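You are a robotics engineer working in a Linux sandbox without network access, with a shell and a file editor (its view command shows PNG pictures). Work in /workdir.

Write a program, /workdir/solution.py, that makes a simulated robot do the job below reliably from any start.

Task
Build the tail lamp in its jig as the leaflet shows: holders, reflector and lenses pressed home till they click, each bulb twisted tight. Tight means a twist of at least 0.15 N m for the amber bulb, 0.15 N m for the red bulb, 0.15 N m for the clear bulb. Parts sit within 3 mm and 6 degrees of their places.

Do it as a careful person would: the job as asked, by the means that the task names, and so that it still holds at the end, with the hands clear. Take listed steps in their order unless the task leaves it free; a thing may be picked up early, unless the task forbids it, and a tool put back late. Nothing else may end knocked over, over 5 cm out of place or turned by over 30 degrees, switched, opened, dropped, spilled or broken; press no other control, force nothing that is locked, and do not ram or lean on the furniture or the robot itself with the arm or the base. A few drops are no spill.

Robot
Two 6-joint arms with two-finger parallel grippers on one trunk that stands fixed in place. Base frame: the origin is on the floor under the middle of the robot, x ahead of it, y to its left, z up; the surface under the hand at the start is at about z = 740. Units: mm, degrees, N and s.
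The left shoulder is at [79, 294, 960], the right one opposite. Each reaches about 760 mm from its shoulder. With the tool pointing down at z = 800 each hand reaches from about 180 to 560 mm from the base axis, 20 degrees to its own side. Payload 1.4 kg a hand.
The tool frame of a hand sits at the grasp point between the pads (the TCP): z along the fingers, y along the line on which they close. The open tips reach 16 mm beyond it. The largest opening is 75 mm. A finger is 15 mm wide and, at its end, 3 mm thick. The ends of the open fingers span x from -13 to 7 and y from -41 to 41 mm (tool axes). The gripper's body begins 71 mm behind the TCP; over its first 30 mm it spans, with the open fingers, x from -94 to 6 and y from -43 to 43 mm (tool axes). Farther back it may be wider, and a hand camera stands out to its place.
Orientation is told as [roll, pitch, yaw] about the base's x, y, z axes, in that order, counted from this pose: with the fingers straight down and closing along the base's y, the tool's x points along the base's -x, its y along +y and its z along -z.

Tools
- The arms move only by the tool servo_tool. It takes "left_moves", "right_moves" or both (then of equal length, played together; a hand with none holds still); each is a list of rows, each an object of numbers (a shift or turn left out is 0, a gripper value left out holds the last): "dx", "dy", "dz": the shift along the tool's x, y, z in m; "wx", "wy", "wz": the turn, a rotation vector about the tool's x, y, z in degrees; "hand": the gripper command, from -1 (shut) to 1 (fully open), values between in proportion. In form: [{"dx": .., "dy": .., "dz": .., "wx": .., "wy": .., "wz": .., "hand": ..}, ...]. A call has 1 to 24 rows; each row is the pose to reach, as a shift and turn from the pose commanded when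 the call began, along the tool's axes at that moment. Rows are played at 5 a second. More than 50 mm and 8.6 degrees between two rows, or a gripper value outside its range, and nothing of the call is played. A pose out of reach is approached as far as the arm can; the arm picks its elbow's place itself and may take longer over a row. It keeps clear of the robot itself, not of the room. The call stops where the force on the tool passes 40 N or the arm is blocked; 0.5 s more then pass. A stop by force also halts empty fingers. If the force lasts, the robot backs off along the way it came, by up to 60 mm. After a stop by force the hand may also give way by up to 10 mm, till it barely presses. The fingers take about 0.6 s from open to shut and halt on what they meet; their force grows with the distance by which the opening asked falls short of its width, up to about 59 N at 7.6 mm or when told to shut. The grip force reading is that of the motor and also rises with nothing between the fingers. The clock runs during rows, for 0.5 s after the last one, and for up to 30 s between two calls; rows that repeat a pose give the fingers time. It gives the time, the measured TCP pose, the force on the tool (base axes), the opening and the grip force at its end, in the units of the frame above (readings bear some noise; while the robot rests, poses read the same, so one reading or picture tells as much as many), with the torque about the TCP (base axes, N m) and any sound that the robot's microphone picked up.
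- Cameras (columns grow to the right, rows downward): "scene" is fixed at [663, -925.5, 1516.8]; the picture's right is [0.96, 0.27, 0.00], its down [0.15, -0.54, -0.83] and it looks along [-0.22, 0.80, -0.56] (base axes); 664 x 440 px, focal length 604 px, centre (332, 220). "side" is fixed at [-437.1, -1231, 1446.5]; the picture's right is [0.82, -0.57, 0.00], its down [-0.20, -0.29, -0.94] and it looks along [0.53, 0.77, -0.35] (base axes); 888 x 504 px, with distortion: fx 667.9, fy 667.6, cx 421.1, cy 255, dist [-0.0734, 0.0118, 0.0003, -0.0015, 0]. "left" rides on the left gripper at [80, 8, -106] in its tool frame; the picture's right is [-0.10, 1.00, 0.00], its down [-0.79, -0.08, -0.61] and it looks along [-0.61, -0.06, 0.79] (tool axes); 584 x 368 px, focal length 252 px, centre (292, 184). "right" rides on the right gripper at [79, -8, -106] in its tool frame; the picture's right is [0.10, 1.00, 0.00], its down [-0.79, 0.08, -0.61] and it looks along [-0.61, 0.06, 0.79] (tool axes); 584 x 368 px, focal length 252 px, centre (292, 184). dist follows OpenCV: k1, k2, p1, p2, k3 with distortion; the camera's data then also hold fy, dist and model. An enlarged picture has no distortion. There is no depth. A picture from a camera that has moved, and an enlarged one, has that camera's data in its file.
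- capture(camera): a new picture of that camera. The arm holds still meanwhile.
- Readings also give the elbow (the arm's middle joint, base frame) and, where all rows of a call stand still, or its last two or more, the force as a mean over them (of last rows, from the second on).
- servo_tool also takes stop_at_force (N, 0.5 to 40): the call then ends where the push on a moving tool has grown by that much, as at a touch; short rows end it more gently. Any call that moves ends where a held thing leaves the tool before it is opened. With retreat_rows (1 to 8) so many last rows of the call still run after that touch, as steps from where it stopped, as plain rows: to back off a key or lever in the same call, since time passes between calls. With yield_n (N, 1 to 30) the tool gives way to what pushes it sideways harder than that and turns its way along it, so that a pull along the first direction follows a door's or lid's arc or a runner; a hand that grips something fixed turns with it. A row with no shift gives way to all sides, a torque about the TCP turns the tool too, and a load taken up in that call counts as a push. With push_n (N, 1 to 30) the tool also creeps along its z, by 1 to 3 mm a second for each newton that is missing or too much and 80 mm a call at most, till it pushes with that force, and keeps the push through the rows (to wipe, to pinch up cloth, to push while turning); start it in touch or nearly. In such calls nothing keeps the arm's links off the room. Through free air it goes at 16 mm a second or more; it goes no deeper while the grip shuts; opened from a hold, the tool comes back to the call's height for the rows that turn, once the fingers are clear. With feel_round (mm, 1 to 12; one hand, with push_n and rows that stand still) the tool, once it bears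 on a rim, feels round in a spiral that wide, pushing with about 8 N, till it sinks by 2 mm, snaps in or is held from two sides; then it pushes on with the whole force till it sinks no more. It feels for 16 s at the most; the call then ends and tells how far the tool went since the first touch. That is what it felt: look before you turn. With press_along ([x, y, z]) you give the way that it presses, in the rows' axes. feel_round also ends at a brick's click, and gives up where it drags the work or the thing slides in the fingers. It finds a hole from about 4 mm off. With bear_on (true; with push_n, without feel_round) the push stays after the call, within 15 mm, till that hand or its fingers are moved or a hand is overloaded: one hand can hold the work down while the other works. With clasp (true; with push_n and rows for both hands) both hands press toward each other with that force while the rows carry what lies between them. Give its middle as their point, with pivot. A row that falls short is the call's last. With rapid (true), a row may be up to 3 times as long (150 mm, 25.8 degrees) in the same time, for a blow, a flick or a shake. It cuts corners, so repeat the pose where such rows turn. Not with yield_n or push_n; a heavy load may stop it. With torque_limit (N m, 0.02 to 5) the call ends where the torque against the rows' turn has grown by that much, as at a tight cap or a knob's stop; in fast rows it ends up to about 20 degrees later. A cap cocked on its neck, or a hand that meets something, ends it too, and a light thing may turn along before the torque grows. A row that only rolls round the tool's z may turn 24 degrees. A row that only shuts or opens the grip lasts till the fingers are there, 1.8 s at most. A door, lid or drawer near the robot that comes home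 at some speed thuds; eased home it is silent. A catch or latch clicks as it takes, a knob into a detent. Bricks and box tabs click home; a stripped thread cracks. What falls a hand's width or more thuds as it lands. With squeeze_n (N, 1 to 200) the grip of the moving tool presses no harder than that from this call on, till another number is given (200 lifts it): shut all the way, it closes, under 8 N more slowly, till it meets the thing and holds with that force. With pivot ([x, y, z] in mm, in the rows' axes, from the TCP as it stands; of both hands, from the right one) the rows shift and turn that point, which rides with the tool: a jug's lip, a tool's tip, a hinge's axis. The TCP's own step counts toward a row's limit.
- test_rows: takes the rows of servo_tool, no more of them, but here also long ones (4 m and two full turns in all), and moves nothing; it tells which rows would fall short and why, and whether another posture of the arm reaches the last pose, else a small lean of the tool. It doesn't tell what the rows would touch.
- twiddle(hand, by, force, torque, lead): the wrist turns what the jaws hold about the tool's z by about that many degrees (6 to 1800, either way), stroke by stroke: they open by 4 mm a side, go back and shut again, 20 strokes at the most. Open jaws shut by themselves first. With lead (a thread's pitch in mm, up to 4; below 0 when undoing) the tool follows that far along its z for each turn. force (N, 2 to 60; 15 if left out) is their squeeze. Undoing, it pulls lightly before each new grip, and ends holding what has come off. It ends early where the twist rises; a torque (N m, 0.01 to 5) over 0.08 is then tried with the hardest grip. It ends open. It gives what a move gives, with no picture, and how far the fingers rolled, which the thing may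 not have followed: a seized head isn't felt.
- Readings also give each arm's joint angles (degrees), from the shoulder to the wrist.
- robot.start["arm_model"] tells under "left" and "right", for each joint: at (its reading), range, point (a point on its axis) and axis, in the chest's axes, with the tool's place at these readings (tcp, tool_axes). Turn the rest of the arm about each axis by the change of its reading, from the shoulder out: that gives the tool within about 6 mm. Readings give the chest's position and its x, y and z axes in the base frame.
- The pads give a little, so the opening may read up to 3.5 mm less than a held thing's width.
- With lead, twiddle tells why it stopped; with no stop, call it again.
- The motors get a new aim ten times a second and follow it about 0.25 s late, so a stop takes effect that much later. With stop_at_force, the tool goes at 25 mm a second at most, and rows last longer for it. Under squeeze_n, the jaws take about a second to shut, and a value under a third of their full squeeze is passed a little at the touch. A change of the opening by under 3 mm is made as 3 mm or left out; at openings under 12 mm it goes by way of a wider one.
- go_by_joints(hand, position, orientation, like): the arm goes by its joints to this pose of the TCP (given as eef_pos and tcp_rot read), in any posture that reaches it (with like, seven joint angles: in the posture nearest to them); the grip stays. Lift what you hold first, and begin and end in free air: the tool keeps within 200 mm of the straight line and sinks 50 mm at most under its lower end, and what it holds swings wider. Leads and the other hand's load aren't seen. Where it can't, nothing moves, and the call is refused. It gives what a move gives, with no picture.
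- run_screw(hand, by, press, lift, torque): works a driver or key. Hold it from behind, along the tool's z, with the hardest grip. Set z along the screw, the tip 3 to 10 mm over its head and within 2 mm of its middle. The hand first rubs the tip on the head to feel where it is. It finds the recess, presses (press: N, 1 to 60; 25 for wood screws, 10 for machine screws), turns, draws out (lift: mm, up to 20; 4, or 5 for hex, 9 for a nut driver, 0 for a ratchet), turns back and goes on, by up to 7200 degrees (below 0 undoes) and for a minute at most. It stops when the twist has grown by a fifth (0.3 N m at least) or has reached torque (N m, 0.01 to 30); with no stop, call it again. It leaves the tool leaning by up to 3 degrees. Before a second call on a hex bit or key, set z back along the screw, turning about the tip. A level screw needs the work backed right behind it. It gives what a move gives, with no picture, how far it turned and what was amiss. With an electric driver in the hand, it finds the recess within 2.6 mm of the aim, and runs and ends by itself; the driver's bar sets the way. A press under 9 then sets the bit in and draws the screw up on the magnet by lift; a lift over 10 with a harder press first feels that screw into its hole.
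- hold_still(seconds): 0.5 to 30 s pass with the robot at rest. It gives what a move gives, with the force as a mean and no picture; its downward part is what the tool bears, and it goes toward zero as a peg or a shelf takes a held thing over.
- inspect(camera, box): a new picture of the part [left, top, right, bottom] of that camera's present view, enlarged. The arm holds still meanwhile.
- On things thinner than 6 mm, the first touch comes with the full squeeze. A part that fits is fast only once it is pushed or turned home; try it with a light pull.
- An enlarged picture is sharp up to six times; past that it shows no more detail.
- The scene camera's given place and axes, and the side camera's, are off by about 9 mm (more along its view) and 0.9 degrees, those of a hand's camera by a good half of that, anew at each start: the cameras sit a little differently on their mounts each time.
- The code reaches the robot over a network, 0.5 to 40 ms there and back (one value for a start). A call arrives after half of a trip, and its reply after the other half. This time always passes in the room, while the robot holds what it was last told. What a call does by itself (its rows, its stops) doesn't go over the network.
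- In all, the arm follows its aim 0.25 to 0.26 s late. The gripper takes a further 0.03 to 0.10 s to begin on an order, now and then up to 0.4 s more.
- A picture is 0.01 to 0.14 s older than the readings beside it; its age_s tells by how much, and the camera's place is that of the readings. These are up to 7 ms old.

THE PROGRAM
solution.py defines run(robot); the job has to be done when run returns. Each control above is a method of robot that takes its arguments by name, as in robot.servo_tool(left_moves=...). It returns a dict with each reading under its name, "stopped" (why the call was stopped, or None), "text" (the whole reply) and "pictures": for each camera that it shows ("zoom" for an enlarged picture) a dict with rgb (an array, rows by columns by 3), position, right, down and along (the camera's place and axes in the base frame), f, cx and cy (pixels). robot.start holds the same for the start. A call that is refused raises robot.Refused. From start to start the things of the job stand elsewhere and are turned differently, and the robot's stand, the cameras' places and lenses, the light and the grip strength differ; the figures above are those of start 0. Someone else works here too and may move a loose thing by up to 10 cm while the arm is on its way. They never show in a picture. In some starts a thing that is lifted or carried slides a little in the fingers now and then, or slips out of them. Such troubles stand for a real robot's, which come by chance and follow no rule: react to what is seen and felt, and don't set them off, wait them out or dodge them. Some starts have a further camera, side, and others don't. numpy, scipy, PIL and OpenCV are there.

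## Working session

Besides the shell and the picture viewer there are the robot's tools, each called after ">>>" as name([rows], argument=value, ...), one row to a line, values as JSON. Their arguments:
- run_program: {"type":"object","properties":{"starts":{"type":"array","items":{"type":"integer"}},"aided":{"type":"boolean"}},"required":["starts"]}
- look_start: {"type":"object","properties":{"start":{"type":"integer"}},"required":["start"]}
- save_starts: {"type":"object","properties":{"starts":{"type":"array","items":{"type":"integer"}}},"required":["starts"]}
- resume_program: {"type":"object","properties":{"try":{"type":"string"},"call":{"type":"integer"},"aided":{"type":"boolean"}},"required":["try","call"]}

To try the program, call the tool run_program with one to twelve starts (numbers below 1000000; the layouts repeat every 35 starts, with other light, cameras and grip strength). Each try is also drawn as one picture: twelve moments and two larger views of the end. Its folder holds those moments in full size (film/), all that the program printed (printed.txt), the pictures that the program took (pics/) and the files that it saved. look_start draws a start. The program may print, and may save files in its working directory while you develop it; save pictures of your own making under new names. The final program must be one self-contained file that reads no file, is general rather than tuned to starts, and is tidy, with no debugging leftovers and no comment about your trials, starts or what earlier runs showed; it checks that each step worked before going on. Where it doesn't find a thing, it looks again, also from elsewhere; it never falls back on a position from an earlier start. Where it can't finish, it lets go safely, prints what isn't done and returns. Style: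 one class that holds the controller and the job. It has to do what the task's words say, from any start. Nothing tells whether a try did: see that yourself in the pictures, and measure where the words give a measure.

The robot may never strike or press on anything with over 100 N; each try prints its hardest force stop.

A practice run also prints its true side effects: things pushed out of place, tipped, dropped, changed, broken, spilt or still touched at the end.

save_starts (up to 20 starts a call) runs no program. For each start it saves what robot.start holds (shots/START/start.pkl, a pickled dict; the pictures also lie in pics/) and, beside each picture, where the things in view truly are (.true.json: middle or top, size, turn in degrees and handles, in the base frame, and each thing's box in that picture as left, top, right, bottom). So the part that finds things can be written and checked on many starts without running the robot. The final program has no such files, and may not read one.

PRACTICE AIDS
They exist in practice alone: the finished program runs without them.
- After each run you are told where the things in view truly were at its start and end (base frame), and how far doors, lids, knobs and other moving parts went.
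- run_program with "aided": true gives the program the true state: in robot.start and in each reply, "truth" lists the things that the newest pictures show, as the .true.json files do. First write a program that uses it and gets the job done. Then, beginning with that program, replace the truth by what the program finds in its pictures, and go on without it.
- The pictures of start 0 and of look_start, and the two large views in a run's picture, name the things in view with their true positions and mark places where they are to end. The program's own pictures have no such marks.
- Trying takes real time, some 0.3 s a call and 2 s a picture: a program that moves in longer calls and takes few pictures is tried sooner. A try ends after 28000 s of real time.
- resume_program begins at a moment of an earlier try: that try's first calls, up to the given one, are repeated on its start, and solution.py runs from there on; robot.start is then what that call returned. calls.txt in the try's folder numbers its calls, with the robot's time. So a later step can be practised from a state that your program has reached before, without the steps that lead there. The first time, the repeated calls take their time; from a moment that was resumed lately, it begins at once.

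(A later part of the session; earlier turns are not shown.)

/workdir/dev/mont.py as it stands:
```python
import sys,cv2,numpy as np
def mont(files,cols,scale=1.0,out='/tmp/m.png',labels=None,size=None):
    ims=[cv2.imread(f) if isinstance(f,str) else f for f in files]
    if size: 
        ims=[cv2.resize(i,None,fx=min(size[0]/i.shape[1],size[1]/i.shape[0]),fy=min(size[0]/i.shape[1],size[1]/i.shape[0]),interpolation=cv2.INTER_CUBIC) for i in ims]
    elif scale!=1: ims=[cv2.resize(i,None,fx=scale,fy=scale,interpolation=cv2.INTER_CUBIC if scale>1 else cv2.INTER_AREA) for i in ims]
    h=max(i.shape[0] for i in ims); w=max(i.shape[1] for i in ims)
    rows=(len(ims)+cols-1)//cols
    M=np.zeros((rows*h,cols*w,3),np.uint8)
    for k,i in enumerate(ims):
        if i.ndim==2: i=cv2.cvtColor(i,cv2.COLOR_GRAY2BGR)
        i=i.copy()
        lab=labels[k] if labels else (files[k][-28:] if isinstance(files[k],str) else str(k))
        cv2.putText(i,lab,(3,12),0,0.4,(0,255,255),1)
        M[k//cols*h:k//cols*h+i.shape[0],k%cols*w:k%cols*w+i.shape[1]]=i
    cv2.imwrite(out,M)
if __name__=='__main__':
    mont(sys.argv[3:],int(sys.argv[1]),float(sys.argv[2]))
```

```bash
cd /workdir; cat src/60_handling.py
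```

```text
    # ------------------------------------------------------------ handling

    def steer(self, hand, goal, within, opening=None):
        """Moves the tool to a pose near by, and again if it rests too far from it.  Tells whether the way was free."""
        before, stops = self.force(hand), 0
        for _ in range(4):
            stopped = self.play(hand, [goal], opening, 1, 14, stop_at_force=12)
            miss, stops = between(self.tool(hand), goal), stops + bool(stopped)
            if stops > 1 or norm(self.force(hand)) > norm(before) + 8:
                return False
            if norm(miss[:3]) < within and norm(miss[3:]) < within:
                break
            self.take_stock(hand, bool(stopped))
        return True

    def lower(self, hand, goal, force=10):
        """Goes straight down to a pose, or till something is met twice.  Gives the height that is left."""
        heights = []
        while len(heights) < 4 and self.play(hand, [goal], None, 1, 5, stop_at_force=force):
            heights.append(self.height(hand))
            if len(heights) > 1 and heights[-2] - heights[-1] < 2.5:
                break
        return self.height(hand) - goal[2, 3]

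    def rise(self, hand, by, opening=None, stride=25):
        return self.play(hand, [shift(z=by) @ self.aim(hand)], opening, 0, stride)

    def jaws(self, hand, opening, squeeze=200):
        self.play(hand, [], opening, 1, squeeze_n=squeeze)

    def take(self, thing, move):
        """Comes down on a thing from right over it and grips it.  Tells whether the hand then holds it."""
        hand, grasp = move.hand, thing.T @ inv(move.grip)
        opening = min(move.grasp.width + 2 * JAW_GAP + abs(move.skew), FULL_OPEN)
        free = self.steer(hand, shift(z=30) @ grasp, 2.5, opening) and self.lower(hand, grasp) < 5
        if free:
            if norm(between(self.tool(hand), grasp)[:3]) > 2.5 and self.force(hand)[2] < 5:
                self.take_stock(hand)
                self.steer(hand, grasp, 2.5)
            self.jaws(hand, 0, SQUEEZE)
        if not free or not -6 < self.width(hand) - move.grasp.width < 3:
            self.jaws(hand, opening)
            self.rise(hand, HOVER)
            self.failed.append(grasp)
            return False
        grip = inv(self.tool(hand)) @ thing.T
        thing.grip = thing.anchor = shift(y=-apply(grip, move.grasp.point)[1]) @ grip
        thing.width, thing.grasp, thing.balked, self.held[hand] = self.width(hand), move.grasp, 0, thing
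        return True

    def pick(self, thing, move):
        """Picks up a thing that has just been located, if it is still there."""
        hand, expected, point = move.hand, thing.T, thing.grasps[0].point
        if not self.travel(hand, shift(z=HOVER) @ askew(thing, point, move.skew) @ inv(move.grip), FULL_OPEN, 2):
            return False
        view = self.picture(hand, self.surroundings(thing, 22))
        fit = self.refit(view, thing, expected, self.spread(thing, expected, 2.5, 1.5, 2 if thing.leans else .7, 2))
        if (not fit or fit.quality < .45 * min(thing.quality, .6)
                or self.apart(thing, fit.T, expected)[0] > (8 if fit.quality < .6 else 15)):
            return False
        thing.T = self.untwisted(thing, fit.T, expected)
        thing.T = askew(thing, point, move.skew)
        if not self.take(thing, move):
            return False
        self.rise(hand, HOVER)
        return self.still_holds(hand)

    @staticmethod
    def untwisted(thing, T, like):
        """The pose T with such turns about its z as don't show, so as to be most like another."""
        D = inv(T) @ like
        spin = np.degrees(np.arctan2(D[1, 0] - D[0, 1], D[0, 0] + D[1, 1]))
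        return T @ turn(2, round(spin * thing.symmetry / 360) * 360 / thing.symmetry if thing.symmetry else spin)

    def refit(self, view, thing, T, cov, starts=3):
        """Fits a thing that is expected at T with a covariance, by the edges that nothing hides."""
        points, eye, held = apply(T, thing.shape.edges[:, :3]), view.T[:3, 3], self.held[view.hand]
        others = [(t, t.T) for t in self.known(thing, *getattr(thing, "members", ()))
                  if t.kind not in ("jig", "board", "leaflet")
                  and norm(middle_of(t) - apply(T, thing.middle)) < t.radius + thing.radius + 50]
        if held and held is not thing:
            others.append((held, view.T @ inv(self.mount[view.hand]) @ held.grip))
        shows, covers = np.ones(len(points), bool), view.mask.copy()
        for other, place in others:
            bears = other.kind == "housing" and other is not held
            shows &= ~hidden(apply(inv(place), eye), apply(inv(place), points), other.shape.solids, .4 if bears else -1.5)
            if not bears:
                covers |= covered(view, place, other.corners)
        shape = Record(edges=thing.shape.edges[shows], solids=thing.shape.solids)
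        fits = list(filter(None, (fit_edges(view, shape, T, cov, 2 * sharpness(view), view.mask, start)
                                  for start in likely_poses(view, shape, T, cov, view.mask, starts))))
        for fit in fits:
            fit.colour = self.agreement(view, thing, fit.T, covers)[0]
            fit.quality = fit.colour * fit.found
        return max(fits, key=lambda fit: fit.merit + fit.colour, default=None)

    def still_holds(self, hand):
        """Whether the jaws are still round the thing; if not, notes where it was lost."""
        thing = self.held[hand]
        if thing and self.width(hand) < thing.width - 8:
            thing.T, self.held[hand] = self.tool(hand) @ thing.grip, None
            thing.T[2, 3], thing.rests = BENCH_Z + 10, thing.all_rests
        return self.held[hand] is not None

    def fit_grip(self, view, grip, deviations, starts=1):
        """Fits the held thing near a grip, from which it may deviate about the pads' middle."""
        thing, tool = self.held[view.hand], view.T @ inv(self.mount[view.hand])
        J = carried(inv(grip) @ shift(*PAD))
        fit = self.refit(view, thing, tool @ grip, J @ np.diag(np.square(deviations)) @ J.T, starts)
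        if not fit:
            return Record(grip=grip, found=0, score=0)
        fit.grip = inv(tool) @ self.untwisted(thing, fit.T, tool @ grip)
        swung = norm(between(thing.anchor, fit.grip)[3:])
        fit.score = max(fit.hits.sum() - .6 * (~fit.hits).sum(), 0) * (.5 + fit.colour) * (1 - swung / 150)
        return fit

    def check_grip(self, view):
        """Sees how the held thing sits between the fingers: about as it was gripped, or else slid down or swung.

        That it has moved so must show against a second background too."""
        hand, thing = view.hand, self.held[view.hand]
        free, swing = (5, .7) if thing.kind == "bulb" else (1.2, 2)
        little, much = (1.2, .6, 1.2, free / 3, swing, free / 3), (3, .6, 3, free, 5, free)
        firm = self.fit_grip(view, thing.anchor, little, 3)
        thing.grip = firm.grip
        if firm.found > .85:
            return
        down = -self.tool(hand)[2, :3] * (1, 0, 1)
        changes = [(0, 0, 0, 0, y, 0) for y in range(-48, 49, 12)]
        changes += [(*down * slide, 0, y, 0) for slide in (7, 14, 21) for y in (-12, 0, 12)]
        changes += [(0, 0, 0, x, y, 0) for x in (-14, 14) for y in (-14, 0, 14) if thing.kind == "bulb"]
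        loose = max((self.fit_grip(view, shift(*PAD) @ step(d) @ shift(*-PAD) @ thing.anchor, much) for d in changes),
                    key=lambda fit: fit.score)
        if loose.found > .65 and loose.score > 1.2 * firm.score:
            here = self.aim(hand)
            self.play(hand, [shift(z=30) @ here], None, 2)
            view = self.picture(hand, apply(self.tool(hand) @ loose.grip, thing.corners), 2.2)
            firm, loose = self.fit_grip(view, thing.anchor, little, 3), self.fit_grip(view, loose.grip, little, 2)
            if loose.found > .65 and loose.score > 1.12 * firm.score:
                thing.grip = thing.anchor = loose.grip
                thing.grasp = min(thing.grasps, key=lambda grasp: norm(between(grasp.poses, inv(thing.grip)), axis=1).min())
            else:
                self.steer(hand, here, 3)

    def upright(self, hand, place):
        """The tool's pose, as near to the present one as may be, that brings the held thing to a place."""
        thing = self.held[hand]
        return self.untwisted(thing, place, self.aim(hand) @ thing.grip) @ inv(thing.grip)

    def let_go(self, hand, gap=JAW_GAP):
        """Opens the jaws by a gap a side and draws the hand off."""
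        thing = self.held[hand]
        thing.T, self.held[hand] = self.tool(hand) @ thing.grip, None
        self.jaws(hand, min(thing.width + 2 * gap + 1, FULL_OPEN))
        self.rise(hand, HOVER - 15)

    def set_down(self, thing, move):
        """Puts the held thing on the bench; keeps it if it has swung or something seems to stand there."""
        hand, place = move.hand, move.release @ move.grip
        if not self.travel(hand, shift(z=HOVER) @ move.release, rest=2) or not self.still_holds(hand):
            return
        self.check_grip(self.picture(hand, apply(self.tool(hand) @ thing.grip, thing.corners), 1.6))
        goal = self.upright(hand, place)
        if angle_between(goal[:3, 2], move.release[:3, 2]) > 14:
            if thing.balked < 2:
                thing.balked += 1
                return
            goal = shift(z=BENCH_Z - apply(move.release @ thing.grip, thing.corners)[:, 2].min()) @ move.release
        self.steer(hand, shift(z=14) @ goal, 4)
        if self.lower(hand, shift(z=-3) @ goal, 7) > 10 and thing.balked < 2:
            thing.balked += 1
            self.taken.append(np.r_[apply(place, thing.middle)[:2], BENCH_Z])
            self.rise(hand, HOVER)
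        elif self.still_holds(hand):
            self.ease(hand)
            self.let_go(hand)
            thing.aside = False

    def bear(self, hand, T, load):
        """Bears down with a load at the height that the tool has got to."""
        return self.play(hand, [shift(z=self.height(hand) - FLEX * load - T[2, 3]) @ T], None, 1, load=load)

    def ease(self, hand):
        """Takes the load off the hand, so that it stays where it is when the jaws open."""
        start = self.aim(hand)
        for load in (0, -3, -6):
            if self.force(hand)[2] > 4:
                self.bear(hand, start, load)
```

```bash
cd /workdir; cat src/70_seating.py src/80_job.py; cat dev/harness.py; cat dev/sm.sh dev/res.sh; cat solution.py
```

```text
    # ------------------------------------------------------------ seating the parts

    def lamp_shift(self, view):
        """By what motion the jig and the lamp in it lie off their known place in a view, if they show."""
        lamp = self.jig
        if self.housing.home:
            shape = join(lamp.shape, moved(self.housing.shape, inv(lamp.T) @ self.housing.T))
            lamp = Record(**{**vars(lamp), "shape": shape, "members": [self.housing]})
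        tools = self.links(view.hand, view.joints + np.eye(7, 6) * JOINT_PLAY)[0]
        J = between(lamp.T, tools[6] @ inv(tools[:6]) @ lamp.T)
        fit = self.refit(view, lamp, lamp.T, J.T @ J + np.diag(np.square([1.3, 1.3, 1.3, .4, .4, .3])), 5)
        return fit.T @ inv(lamp.T) if fit and fit.found > .5 else None

    def line_up(self, thing, hand):
        """The tool's pose that seats the held thing, as one picture shows both."""
        places = np.array([self.seat(thing), self.tool(hand) @ thing.grip])
        view = self.picture(hand, np.vstack(apply(places, thing.corners)), 2.2)
        self.check_grip(view)
        off = self.lamp_shift(view)
        if off is None:
            off = self.lamp_shift(self.picture(hand))
        return None if off is None else self.upright(hand, off @ places[0])

    def approach(self, thing, move):
        """Brings the held thing to just over its seat and gives the tool's pose that seats it."""
        hand, fit = move.hand, FITS[thing.kind]
        for _ in range(4):
            goal = self.line_up(thing, hand) if self.still_holds(hand) else None
            if goal is None or angle_between(goal[:3, 2], move.release[:3, 2]) > 14:
                break
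            miss = between(shift(z=fit.entry + 6) @ goal, self.tool(hand))
            if norm(miss[:3]) < 6 and norm(miss[3:]) < 5:
                return goal
            climb = goal[2, 3] + fit.hover - self.aim(hand)[2, 3]
            if climb > 8:
                self.rise(hand, climb)
            if not (self.steer(hand, shift(z=fit.hover) @ goal, 3) and self.steer(hand, shift(z=fit.entry + 6) @ goal, 3)):
                self.rise(hand, 12)
        return None

    def clicked(self):
        return any("snap" in line or "click" in line for line in self.heard)

    def press(self, hand, most):
        """Presses the held thing straight down, harder and harder, till it clicks."""
        start = self.aim(hand)
        for load in range(10, most + 12, 4):
            if self.clicked() or self.force(hand)[2] > most or self.bear(hand, start, load):
                break

    def insert(self, thing, move):
        """Brings the held thing into its seat, presses it if it has to click, and lets go of it there.

        Where it stays on the rim, it is lined up anew and then tried a little to each side.  A bulb
        swings between the pads at such a touch, so it gets only one try from each grasp."""
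        hand, fit = move.hand, FITS[thing.kind]
        if not self.travel(hand, shift(z=fit.hover) @ move.release, rest=2):
            return False
        self.heard.clear()
        offsets = np.vstack([np.zeros((2, 3)), ring(fit.play, 0, n=4)[[1, 3, 0, 2]], np.zeros((1, 3)), ring(1.6 * fit.play, 0, n=4)])
        for attempt, (x, y, _) in enumerate(offsets[thing.tries - 1:thing.tries] if thing.kind == "bulb" else offsets):
            goal = self.approach(thing, move)
            if goal is None:
                break
            self.steer(hand, shift(x, y, fit.entry + 2.5) @ goal, 2.5)
            left = self.lower(hand, shift(x, y, fit.catch - 5) @ goal) + fit.catch - 5
            inside = left < (fit.entry + fit.catch) / 2
            if fit.press and (inside or left < 10):
                self.press(hand, fit.press)
            if self.still_holds(hand) and (self.clicked() or inside and (fit.entry > 10 or attempt > 5)):
                self.ease(hand)
                self.let_go(hand, fit.gap)
                thing.T = shift(z=fit.catch) @ self.seat(thing)
                return True
            self.steer(hand, shift(z=fit.entry + 6) @ goal, 4)
        self.rise(hand, fit.hover)
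        return False

    def sight_seated(self, view, thing, expected):
        """The fit of a thing that is expected in its seat, with the lamp's shift in that view, if both show."""
        off = self.lamp_shift(view)
        if off is None:
            return None
        for spread in ((1.2, 1.8, 1.5, 1), (3.5, 3, 7, 3)):
            fit = self.refit(view, thing, off @ expected, self.spread(thing, expected, *spread))
            if fit and fit.found > .55 and fit.colour > .3:
                fit.T, fit.off = self.untwisted(thing, fit.T, expected), off
                return fit
        return None

    def sightings_of(self, thing, expected):
        """The fits of a thing that is expected in its seat, from one side after the other."""
        hand = "left" if self.jig.T[1, 3] > 0 else "right"
        hand = min(SIDE, key=lambda h: (norm(self.aim(h)[:3, 3] - self.parking(h)[:3, 3]) < 60, h != hand))
        for yaw in (None, -60 * SIDE[hand], 40 * SIDE[hand]):
            view = self.look(hand, self.jig.T[:3, 3], 240, apply(self.jig.T, self.jig.corners), yaw, opening=FULL_OPEN)
            fit = self.sight_seated(view, thing, expected)
            if fit:
                yield fit

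    def check_housing(self):
        """Looks at the housing and notes whether it sits in the jig."""
        housing, housing.home = self.housing, False
        for fit in self.sightings_of(housing, self.jig.T):
            if np.less(self.apart(housing, fit.T, fit.off @ self.jig.T), (3, 2.5)).all():
                housing.T = self.jig.T @ step(between(fit.off @ self.jig.T, fit.T) * (.6, .6, 0, 0, 0, .6))
                housing.home = True
                break
        return housing.home

    def left_standing(self, thing):
        """Whether a part that was let go in its seat is still seen there, straight or not."""
        if thing is self.housing or thing.T is None or self.holder_of(thing) or self.apart(thing, thing.T, self.seat(thing))[0] > 12:
            return False
        fit = next(self.sightings_of(thing, thing.T), None)
        if fit and self.apart(thing, fit.T, fit.off @ self.seat(thing))[1] > 7:
            thing.T = inv(fit.off) @ fit.T
        return bool(fit)

    def overhead(self, thing, longest=0):
        """The easiest grasp from above of a seated thing, and how far it can turn clockwise from there."""
        relief, moves = self.relief(thing), []
        for hand in SIDE:
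            for grasp in (grasp for grasp in thing.grasps if abs(grasp.lean) <= 36 and grasp.seating < HOPELESS):
                poses = grasp.poses[::-1]
                cost = worst = self.tool_costs(hand, thing.T @ poses, grasp.width, relief) + abs(grasp.lean) / 12
                for k in range(longest // 15 + 1):
                    worst = np.maximum(worst, np.roll(cost, -k))
                    if k >= 2 or not longest:
                        moves.append(Record(hand=hand, grasp=grasp, grip=inv(poses[worst.argmin()]), skew=0,
                                            stroke=15 * k, cost=worst.min() + longest / (15 * k or 1)))
        return min(moves, key=lambda move: move.cost)

    def take_seated(self, thing, move):
        """Grips a thing that stands in its seat."""
        standing, opening = thing.T, min(move.grasp.width + 30, FULL_OPEN)
        if not self.travel(move.hand, shift(z=40) @ standing @ inv(move.grip), opening, 2):
            return False
        fit = self.sight_seated(self.picture(move.hand, self.surroundings(thing, 30)), thing, standing)
        if fit:
            thing.T = shift(*apply(fit.T, move.grasp.point) - apply(standing, move.grasp.point)) @ standing
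        return bool(fit) and self.take(thing, move)

    def reseat(self, thing):
        """Takes a thing that stands in its seat with a straighter grasp, and seats it anew."""
        move = self.overhead(thing)
        move.release = self.seat(thing) @ inv(move.grip)
        return self.take_seated(thing, move) and self.insert(thing, move)

    def twist(self, hand, angles, **options):
        """Turns the held bulb clockwise.  The hand bears on it meanwhile, which keeps the holder from turning along."""
        axis = shift(*apply(self.aim(hand) @ self.held[hand].grip, (0, 0, GLOBE_Z)))
        return self.play(hand, axis @ turn(2, -np.array(angles)) @ inv(axis) @ self.aim(hand), None, 1, load=BEARING, **options)

    def tighten(self, bulb):
        """Twists a bulb that stands in its holder, stroke by stroke, till it is felt to bear the torque.

        A stop that comes before the thread can have run out has to be felt twice."""
        standing, turned = bulb.T, 0
        for _ in range(7):
            move = self.overhead(bulb, 165)
            if not self.take_seated(bulb, move):
                bulb.T = standing
                return False
            hand, start, torque = move.hand, self.tool(move.hand), 0
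            self.bear(hand, start, BEARING / 2)
            self.bear(hand, start, BEARING)
            if self.twist(hand, np.arange(5, move.stroke - 9, 5), torque_limit=TIGHT + .03):
                self.bear(hand, self.tool(hand), BEARING)
                for _ in range(10):
                    self.twist(hand, [.9])
                    torque = self.reading[hand + "_moment"][2] - WRIST_FRICTION
                    if torque > TIGHT + .02:
                        break
            turned += norm(between(start, self.tool(hand))[3:])
            self.ease(hand)
            self.let_go(hand)
            bulb.T = standing
            if torque >= TIGHT:
                if turned > 60:
                    return True
                turned = 60
        return False

    # ------------------------------------------------------------ the job

    def fetch(self, thing):
        """Gets a thing into a grasp that can seat it and gives that move.  A thing in the way only goes aside."""
        aside = thing.aside
        for _ in range(10):
            if not self.holder_of(thing):
                if aside and not thing.aside or not self.locate(thing):
                    break
                move = self.plan(thing)
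                if move.cost > HOPELESS or not self.pick(thing, move):
                    continue
            else:
                move = self.plan(thing)
            if move.final:
                return move
            self.set_down(thing, move)
        return None

    def on_jig(self, thing):
        corners = apply(inv(self.jig.T) @ thing.T, thing.corners)
        return (np.abs(corners[:, :2]) < self.jig.corners.max(0)[:2]).all(1).any()

    def clear_jig(self):
        """Moves aside what lies on the jig.  Tells whether it is then bare."""
        for _ in range(12):
            there = [t for t in self.loose() if t.T is not None and t.kind != "housing" and self.on_jig(t)]
            if not there:
                return True
            thing = max(there, key=lambda t: apply(t.T, t.corners)[:, 2].max())
            thing.aside = True
            self.fetch(thing)
        return False

    def install(self, thing):
        """Fetches, seats and fastens one part, and sees that it sits."""
        self.heard.clear()
        if not self.left_standing(thing):
            move = (thing is not self.housing or self.clear_jig()) and self.fetch(thing)
            if not move or not self.insert(thing, move):
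                return False
        if thing is self.housing:
            return self.check_housing()
        seat = self.seat(thing)
        if thing.kind == "bulb":
            fast = (self.apart(thing, thing.T, seat)[1] < 7 or self.reseat(thing)) and self.tighten(thing)
            seat = shift(z=-THREAD) @ seat
        else:
            fast = self.clicked() or self.reseat(thing) and self.clicked()
        if fast:
            self.housing.shape = join(self.housing.shape, moved(thing.shape, inv(self.housing.T) @ seat))
            thing.T, thing.home = None, True
            self.check_housing()
        return fast

    def lay_down(self, at_all_costs=False):
        """Puts what is still held on the bench, if it can be laid down properly or has to go."""
        for hand in SIDE:
            for _ in range(4):
                thing = self.held[hand]
                if thing:
                    thing.aside = True
                    move = self.plan(thing)
                    if move.cost < HOPELESS or at_all_costs:
                        self.set_down(thing, move)
                    thing.aside = False

    def attempt(self, action, *arguments):
        """Runs a step.  One that the robot refuses, or that can't be worked out from the pictures, has failed."""
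        try:
            return action(*arguments)
        except (self.robot.Refused, ValueError, IndexError) as trouble:
            print(f"{action.__name__} failed: {trouble}")
            for hand in SIDE:
                self.take_stock(hand, slack=True)
            return False

    def build(self, parts):
        """Installs the parts in their order; a part that fails is tried anew a few times."""
        while not all(thing.home for thing in parts):
            thing = next(thing for thing in parts if not thing.home)
            thing.tries += 1
            if thing.tries > 7:
                return
            if not self.attempt(self.install, thing):
                self.attempt(self.lay_down)
                if self.housing.home:
                    self.attempt(self.check_housing)
                if thing.tries > 1:
                    thing.rests = thing.all_rests

    def run(self):
        parts = sorted((t for t in self.things.values() if t.kind in FITS), key=lambda t: list(FITS).index(t.kind))
        if self.attempt(self.survey) or self.attempt(self.survey):
            self.build(parts)
        self.attempt(self.lay_down, True)
        for hand in SIDE:
            self.attempt(self.travel, hand, self.parking(hand))
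        undone = [thing.name for thing in parts if not thing.home]
        print("Not done: " + ", ".join(undone) if undone else "The tail lamp is built.")
from devtools import *
import os,traceback
LOG=open('log.txt','a',buffering=1)
def say(*a,show=False):
    print(*a,file=LOG)
    if show: print(*a)
class Dev(TailLampJob):
    truth={}; npic=0; ncall=0
    def call(s,name,**kw):
        r=super().call(name,**kw); s.ncall+=1
        for t in r.get('truth') or []: s.truth[t['name']]=t
        if name=='test_rows' and 'short' in r['text']: say('  test',r['text'][:120])
        if 'clock' in r and name not in('capture','inspect'):
            h='left' if 'left_moves' in kw or kw.get('hand')=='left' else 'right'
            o=' '.join(f'{k[:4]}{v}' for k,v in kw.items() if not k.endswith('_moves')); n=len(kw.get(h+'_moves',[]))
            extra=[l.replace('the force on the tool changed by as much as was asked; the commanded pose now lies on the row\'s line, as far','FORCE..')[:150] for l in r['text'].splitlines() if not l.startswith(('clock','left_','right_','chest','truth','left joints','right joints'))]
            extra=[l.split('..')[0] for l in extra]
            say(f"  #{s.ncall} t{r['clock']:.0f} {h[0]}{name if name!='servo_tool' else n} {o} at{s.tool(h)[:3,3]} F{np.array(r[h+'_wrist_force'])} M{r[h+'_moment'][2]} w{r[h+'_width']} g{r[h+'_grip_force']:.0f}",' | '.join(extra)[:400])
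        return r
    def refit(s,view,thing,T,cov,starts=3):
        f=super().refit(view,thing,T,cov,starts)
        if starts==1: return f
        tr=s.truth.get(NAMES.get(thing.name,thing.name))
        say(f' refit {thing.name}',None if not f else f"q{f.quality:.2f} found{f.found:.2f} col{f.colour:.2f} n{f.count} d{(apply(f.T,thing.middle)-apply(T,thing.middle))} rot{between(T,f.T)[3:]}",f'#{s.ncall}',f"true{tr['centre']} tilt{tr['tilt']} mine{apply(f.T,thing.middle)}" if tr and f else '')
        if f:
            view.items=getattr(view,'items',[])+[(Record(edges=f.points),f.T,f.hits)]; os.makedirs('ov',exist_ok=True); cv2.imwrite(f'ov/{s.ncall:03d}.png',dots(view,view.items))
        return f
    def snap(s,view,kind):
        os.makedirs('cases',exist_ok=True)
        d={k:getattr(s,k) for k in 'joint_offset arm_offset mount tint shoulder chest wanted truth ncall'.split()}
        d['view']={k:getattr(view,k) for k in 'hand f centre size width joints'.split()}; d['png']=cv2.imencode('.png',view.rgb)[1]
        d['things']={n:{k:getattr(t,k) for k in ('T','home','grip','anchor','width') if hasattr(t,k)} for n,t in s.things.items()}
        d['held']={h:t and t.name for h,t in s.held.items()}; d['lean']=s.held[view.hand].grasp.lean
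        pickle.dump(d,open(f'cases/{s.ncall:04d}{kind}.pkl','wb'))
    def check_grip(s,view):
        s.snap(view,'g'); t=s.held[view.hand]; a=t.anchor; f=super().check_grip(view)
        if t.anchor is not a: say(f' SLID {t.name} {between(inv(a),inv(t.anchor))} #{s.ncall}')
        return f
    def line_up(s,thing,hand):
        g=super().line_up(thing,hand); tr=s.truth.get(NAMES.get(thing.name,thing.name)); hs=s.truth.get('tail lamp housing')
        if g is None: say(' lineup None'); return g
        est=apply(s.aim(hand)*0+s.tool(hand)@thing.grip,thing.middle)-apply(g@thing.grip,thing.middle); msg=''
        if tr and hs and thing is not s.housing:
            frame=pose(np.array(hs['centre'])-(0,0,12),s.jig.T[:3,:3]); true=np.array(tr['centre'])-apply(frame@inv(s.housing.T)@s.seat(thing),thing.middle); msg=f"err{est-true} ttilt{tr['tilt']}"
        say(f" lineup {thing.name} est{est} tilt{angle_between((s.tool(hand)@thing.grip)[:3,2],(0,0,1)):.0f} {msg} #{s.ncall}"); return g
    def accept(s,thing,fit,least):
        ok=TailLampJob.accept(thing,fit,least); t=s.truth.get(NAMES.get(thing.name,thing.name))
        say(f' accept {thing.name} {ok}',None if not fit else f"q{fit.quality:.2f} at{apply(fit.T,thing.middle)} tilt{angle_between(fit.T[:3,2],(0,0,1)):.0f}", '' if not(t and fit) else f"err{apply(fit.T,thing.middle)-t['centre']} ttilt{t['tilt']}",f'#{s.ncall}')
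        return ok
    def lower(s,hand,goal,force=10):
        r=super().lower(hand,goal,force); say(f' lower left{r:.1f} {s.held[hand] and s.held[hand].name}'); return r
    def attempt(s,action,*a):
        def g(*a):
            try: return action(*a)
            except Exception: say(traceback.format_exc(),show=True); raise
        g.__name__=action.__name__
        return super().attempt(g,*a)
    def plan(s,thing):
        m=super().plan(thing); say(f" plan {thing.name} {m.hand} lean{m.grasp.lean} cost{m.cost:.1f} final={m.final} skew{getattr(m,'skew',0):.0f} to{m.release[:3,3]}"); return m
    def save(s,name='state.pkl'):
        pickle.dump({k:v for k,v in s.__dict__.items() if k not in('robot','reading')}|{'start':s.robot.start},open(name,'wb'))
    def restore(s,path):
        d=pickle.load(open(path,'rb')); st=d.pop('start'); fresh=s.things; s.__dict__.update(d); s.reading=s.robot.start
        for n,t in s.things.items():
            t.tries=0
            for k in ('all_rests','grasps')+(() if n=='housing' else ('shape','corners')):
                if hasattr(fresh[n],k): setattr(t,k,getattr(fresh[n],k))
        s.housing=s.things['housing']
        for t in s.things.values():
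            if t.home and t.T is not None and t is not s.housing: s.housing.shape=join(s.housing.shape,moved(t.shape,inv(s.housing.T)@t.T)); t.T=None
        real=s.robot
        class R:
            start=st
            def __getattr__(_,n): return getattr(real,n)
        s.robot=R()
    def install(s,thing):
        os.makedirs('st',exist_ok=True); s.save(f'st/{s.ncall}.pkl'); return super().install(thing)
def traced(name):
    f=getattr(Dev,name)
    def g(s,*a,**k):
        lab=next((x.name for x in a if hasattr(x,'name')),''); r=f(s,*a,**k)
        v=r if isinstance(r,(bool,np.bool_,type(None))) else between(r.off@s.seat(a[1]),r.T) if name=='sight_seated' else (r.hand,r.grasp.lean,r.stroke,round(r.cost,1)) if name=='overhead' else 'ok'
        say(f'= {name} {lab} -> {v} #{s.ncall} t{s.reading["clock"]:.0f}'); return r
    setattr(Dev,name,g)
for n in 'survey pick set_down insert sight_seated check_housing reseat left_standing tighten install clear_jig locate search overhead'.split(): traced(n)
def dots(view,items):
    im=view.rgb[...,::-1].copy()
    for sh,T,hits in items:
        for p,h in zip(pixels(view,T,sh.edges).round().astype(int),hits):
            if 0<=p[1]<im.shape[0] and 0<=p[0]<im.shape[1]: im[p[1],p[0]]=(0,255,0) if h else (255,0,255)
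    return im
def resumed(robot,path):
    d=pickle.load(open(path,'rb')); j=Dev(Fake(d['start'])); j.robot=robot; j.restore(path); return j
#!/bin/bash
# trouble summary of runs
for d in /workdir/runs/$1*; do echo "== $(basename $d) $(tail -n1 $d/printed.txt | cut -c1-80)"; python3 - $d <<'PY'
import sys,re
L=open(sys.argv[1]+'/log.txt').read().splitlines(); n=0; out=[]
for l in L:
    if l.startswith(' lineup'): n+=1
    if l.startswith('= insert'):
        if n>2: out.append(f"{l[2:].split(' ->')[0]} x{n}")
        n=0
    m=re.search(r'cost([\d.]+)',l)
    if l.startswith('= ') and re.search('-> False',l) and 'left_standing' not in l or 'SLID' in l or 'lineup None' in l or 'sight_seated' in l and 'None' in l: out.append(re.sub(r' t\d+$','',l.strip('= ')).replace(' -> False','!').replace(' -> None','!'))
    elif l.startswith(' plan') and float(m[1])>25: out.append(' '.join(l.split()[:6]))
    elif 'thud' in l: out.append('THUD '+l.split()[0])
    elif re.search('passed 40|blocked|left the tool|slip',l): out.append('STOP '+l.split()[0])
    elif 'Traceback' in l or 'Error' in l: out.append(l[:100])
o=[]
for x in out:
    if not o or o[-1]!=x: o.append(x)
print('; '.join(o[:28]),'...' if len(o)>28 else '')
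PY
done
#!/bin/bash
python3 /workdir/dev/build.py; sed "s/RUN/$1/;s/CALL/$2/" /workdir/dev/res.py > /workdir/solution.py
import sys,time
sys.path.insert(0,'/workdir/dev')
from harness import *
def run(robot):
    j=Dev(robot)
    for h in SIDE:
        o='right' if h=='left' else 'left'
        j.play(o,j.joint_path(o,j.aim(o),j.parking(o)),None,0)
        def watch(name,n=4):
            ims=[]
            for k in range(n):
                p=robot.capture(camera=h)['pictures'][h]
                ims.append(cv2.GaussianBlur(cv2.cvtColor(np.asarray(p['rgb']),cv2.COLOR_RGB2GRAY)[:150].astype(np.float32),(0,0),1)); time.sleep(.4)
            t=ims[-1][55:95,150:430]; out=[]
            for im in ims[:-1]:
                _,_,_,c=cv2.minMaxLoc(cv2.matchTemplate(im,t,cv2.TM_CCOEFF_NORMED)); out.append((c[0]-150,c[1]-55))
            print(h,name,np.round(j.reading[h+'_joint angles']),out)
        def go(q,name=None):
            T=j.links(h,np.array(q,float))[0]; r=j.play(h,j.joint_path(h,j.aim(h),T),None,2)
            watch(name+str(r or '')) if name else time.sleep(1.5)
        q0=np.array([37,36,76,57,89,-7.])
        go(q0); go(q0+(0,23,-45,20,0,0),'stretch'); go(q0,'bend'); go(q0+(0,0,-40,40,0,0)-(0,0,0,15,0,0)); go(q0,'q3+'); go(q0+(0,-30,0,20,0,0)); go(q0,'q2+')
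```

```bash
cd /workdir; cat dev/devtools.py dev/calres.py dev/ed.py dev/res.py; ls runs | tail -20; ls runs/031_start8/pics | head -50
```

```text
import sys,pickle,time,cv2,numpy as np
sys.path.insert(0,'/workdir/dev')
from job import *
from mont import mont
from scipy.optimize import least_squares
np.set_printoptions(precision=1,suppress=True,linewidth=170)
def overlay(view,items,scale=1,mask=False):
    im=cv2.resize(view.rgb[...,::-1],None,fx=scale,fy=scale,interpolation=cv2.INTER_CUBIC)
    if mask:
        c,_=cv2.findContours(cv2.resize(view.mask.astype(np.uint8),im.shape[1::-1],interpolation=cv2.INTER_NEAREST),cv2.RETR_LIST,cv2.CHAIN_APPROX_NONE); cv2.drawContours(im,c,-1,(255,128,0),1)
    for shape,T in items:
        X,u,n,c=visible_edges(view,shape,inv(view.T)@T,np.zeros_like(view.mask))
        for p in ((u+.5)*scale-.5).round().astype(int):
            if 0<=p[1]<im.shape[0] and 0<=p[0]<im.shape[1]: im[p[1],p[0]]=(255,0,255)
    return im
class Fake:
    def __init__(s,start): s.start=start
def start_of(n): return pickle.load(open(f'/workdir/shots/{n}/start.pkl','rb'))
import json,glob
def shot(f):
    p=json.load(open(f[:-3]+'json')); p['rgb']=cv2.imread(f)[...,::-1].copy(); return p
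NAMES={'housing':'tail lamp housing','reflector':'red reflector','leaflet':'tail lamp leaflet','board':'bulb board',**{c+' holder':c+' bulb holder' for c in HOLDER_COLOURS}}
def revive(j,v):
    v.smooth=cv2.GaussianBlur(v.rgb.astype(np.float32),(0,0),.6+v.f/2000); v.colours={}; j.place_view(v); return v
def load(run,cls=None):
    d=pickle.load(open(f'/workdir/runs/{run}/data.pkl','rb')); j=(cls or TailLampJob)(Fake(d['start']))
    j.sightings,j.solved,j.jig.T,j.tint=[s for s in d['sightings'] if s.of_jig],np.resize(d['solved'],30)*(len(d['solved'])==30),d['jig'],d['tint']; j.solved=np.zeros(30); j.calibrate(); [j.sight_fingers(j.make_view(h,d['start']['pictures'][h],75.)) for h in SIDE]
    for v in d['views']+[v for _,v in d['close']]: revive(j,v)
    return j,d
import sys; sys.path.insert(0,'/workdir/dev')
from devtools import *
def state(run):
    sts=sorted(glob.glob(run+'/st/*.pkl'),key=lambda p:int(p.split('/')[-1][:-4]))
    d=pickle.load(open(sts[0],'rb')); j=TailLampJob(Fake(d['start']))
    for k in 'joint_offset arm_offset mount tint sightings solved'.split(): setattr(j,k,d[k])
    j.jig.T=d['things']['jig'].T
    return j
if __name__=='__main__':
  for run in sorted(sum((glob.glob('/workdir/runs/'+a+'*') for a in sys.argv[1:]),[])):
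    if not glob.glob(run+'/st/*.pkl'): continue
    j=state(run)
    for h in SIDE:
        R=np.array([between(j.jig.T,j.links(h,s.joints)[0]@j.mount[h]@s.seen) for s in j.sightings if s.hand==h and s.of_jig])
        print(run[14:],h[0],j.joint_offset[h],'mm',norm(R[:,:3],axis=1),'deg',norm(R[:,3:],axis=1))
def sub(path, old, new, count=1):
    path='/workdir/src/'+path if not path.startswith('/') else path
    s=open(path).read()
    assert old in s, (path, old[:70])
    open(path,'w').write(s.replace(old,new,count))
def cut(path, a, b, new):
    path='/workdir/src/'+path if not path.startswith('/') else path
    s=open(path).read(); i=s.index(a); j=s.index(b,i) if b else len(s)
    open(path,'w').write(s[:i]+new+s[j:])
import sys
sys.path.insert(0,'/workdir/dev')
from harness import *
def run(robot):
    j=resumed(robot,'/workdir/runs/RUN/st/CALL.pkl'); Dev.survey=lambda s:True; j.run()
028_start1
029_start0
029_start2
029_start3
029_start4
029_start5
029_start6
030_start3
031_start10
031_start2
031_start3
031_start7
031_start8
031_start9
032_start8
033_start8
034_start8
035_start0
035_start7
035_start8
000_left.json
000_left.png
000_right.json
000_right.png
000_scene.json
000_scene.png
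000_side.json
000_side.png
005_left.json
005_left.png
009_left.json
009_left.png
059_left.json
059_left.png
062_left.json
062_left.png
066_left.json
066_left.png
069_left.json
069_left.png
073_left.json
073_left.png
076_left.json
076_left.png
080_left.json
080_left.png
083_left.json
083_left.png
089_right.json
089_right.png
092_right.json
092_right.png
142_right.json
142_right.png
146_right.json
146_right.png
149_right.json
149_right.png
153_right.json
153_right.png
156_right.json
156_right.png
160_right.json
160_right.png
163_right.json
163_right.png
167_right.json
167_right.png
171_zoom.json
171_zoom.png
```

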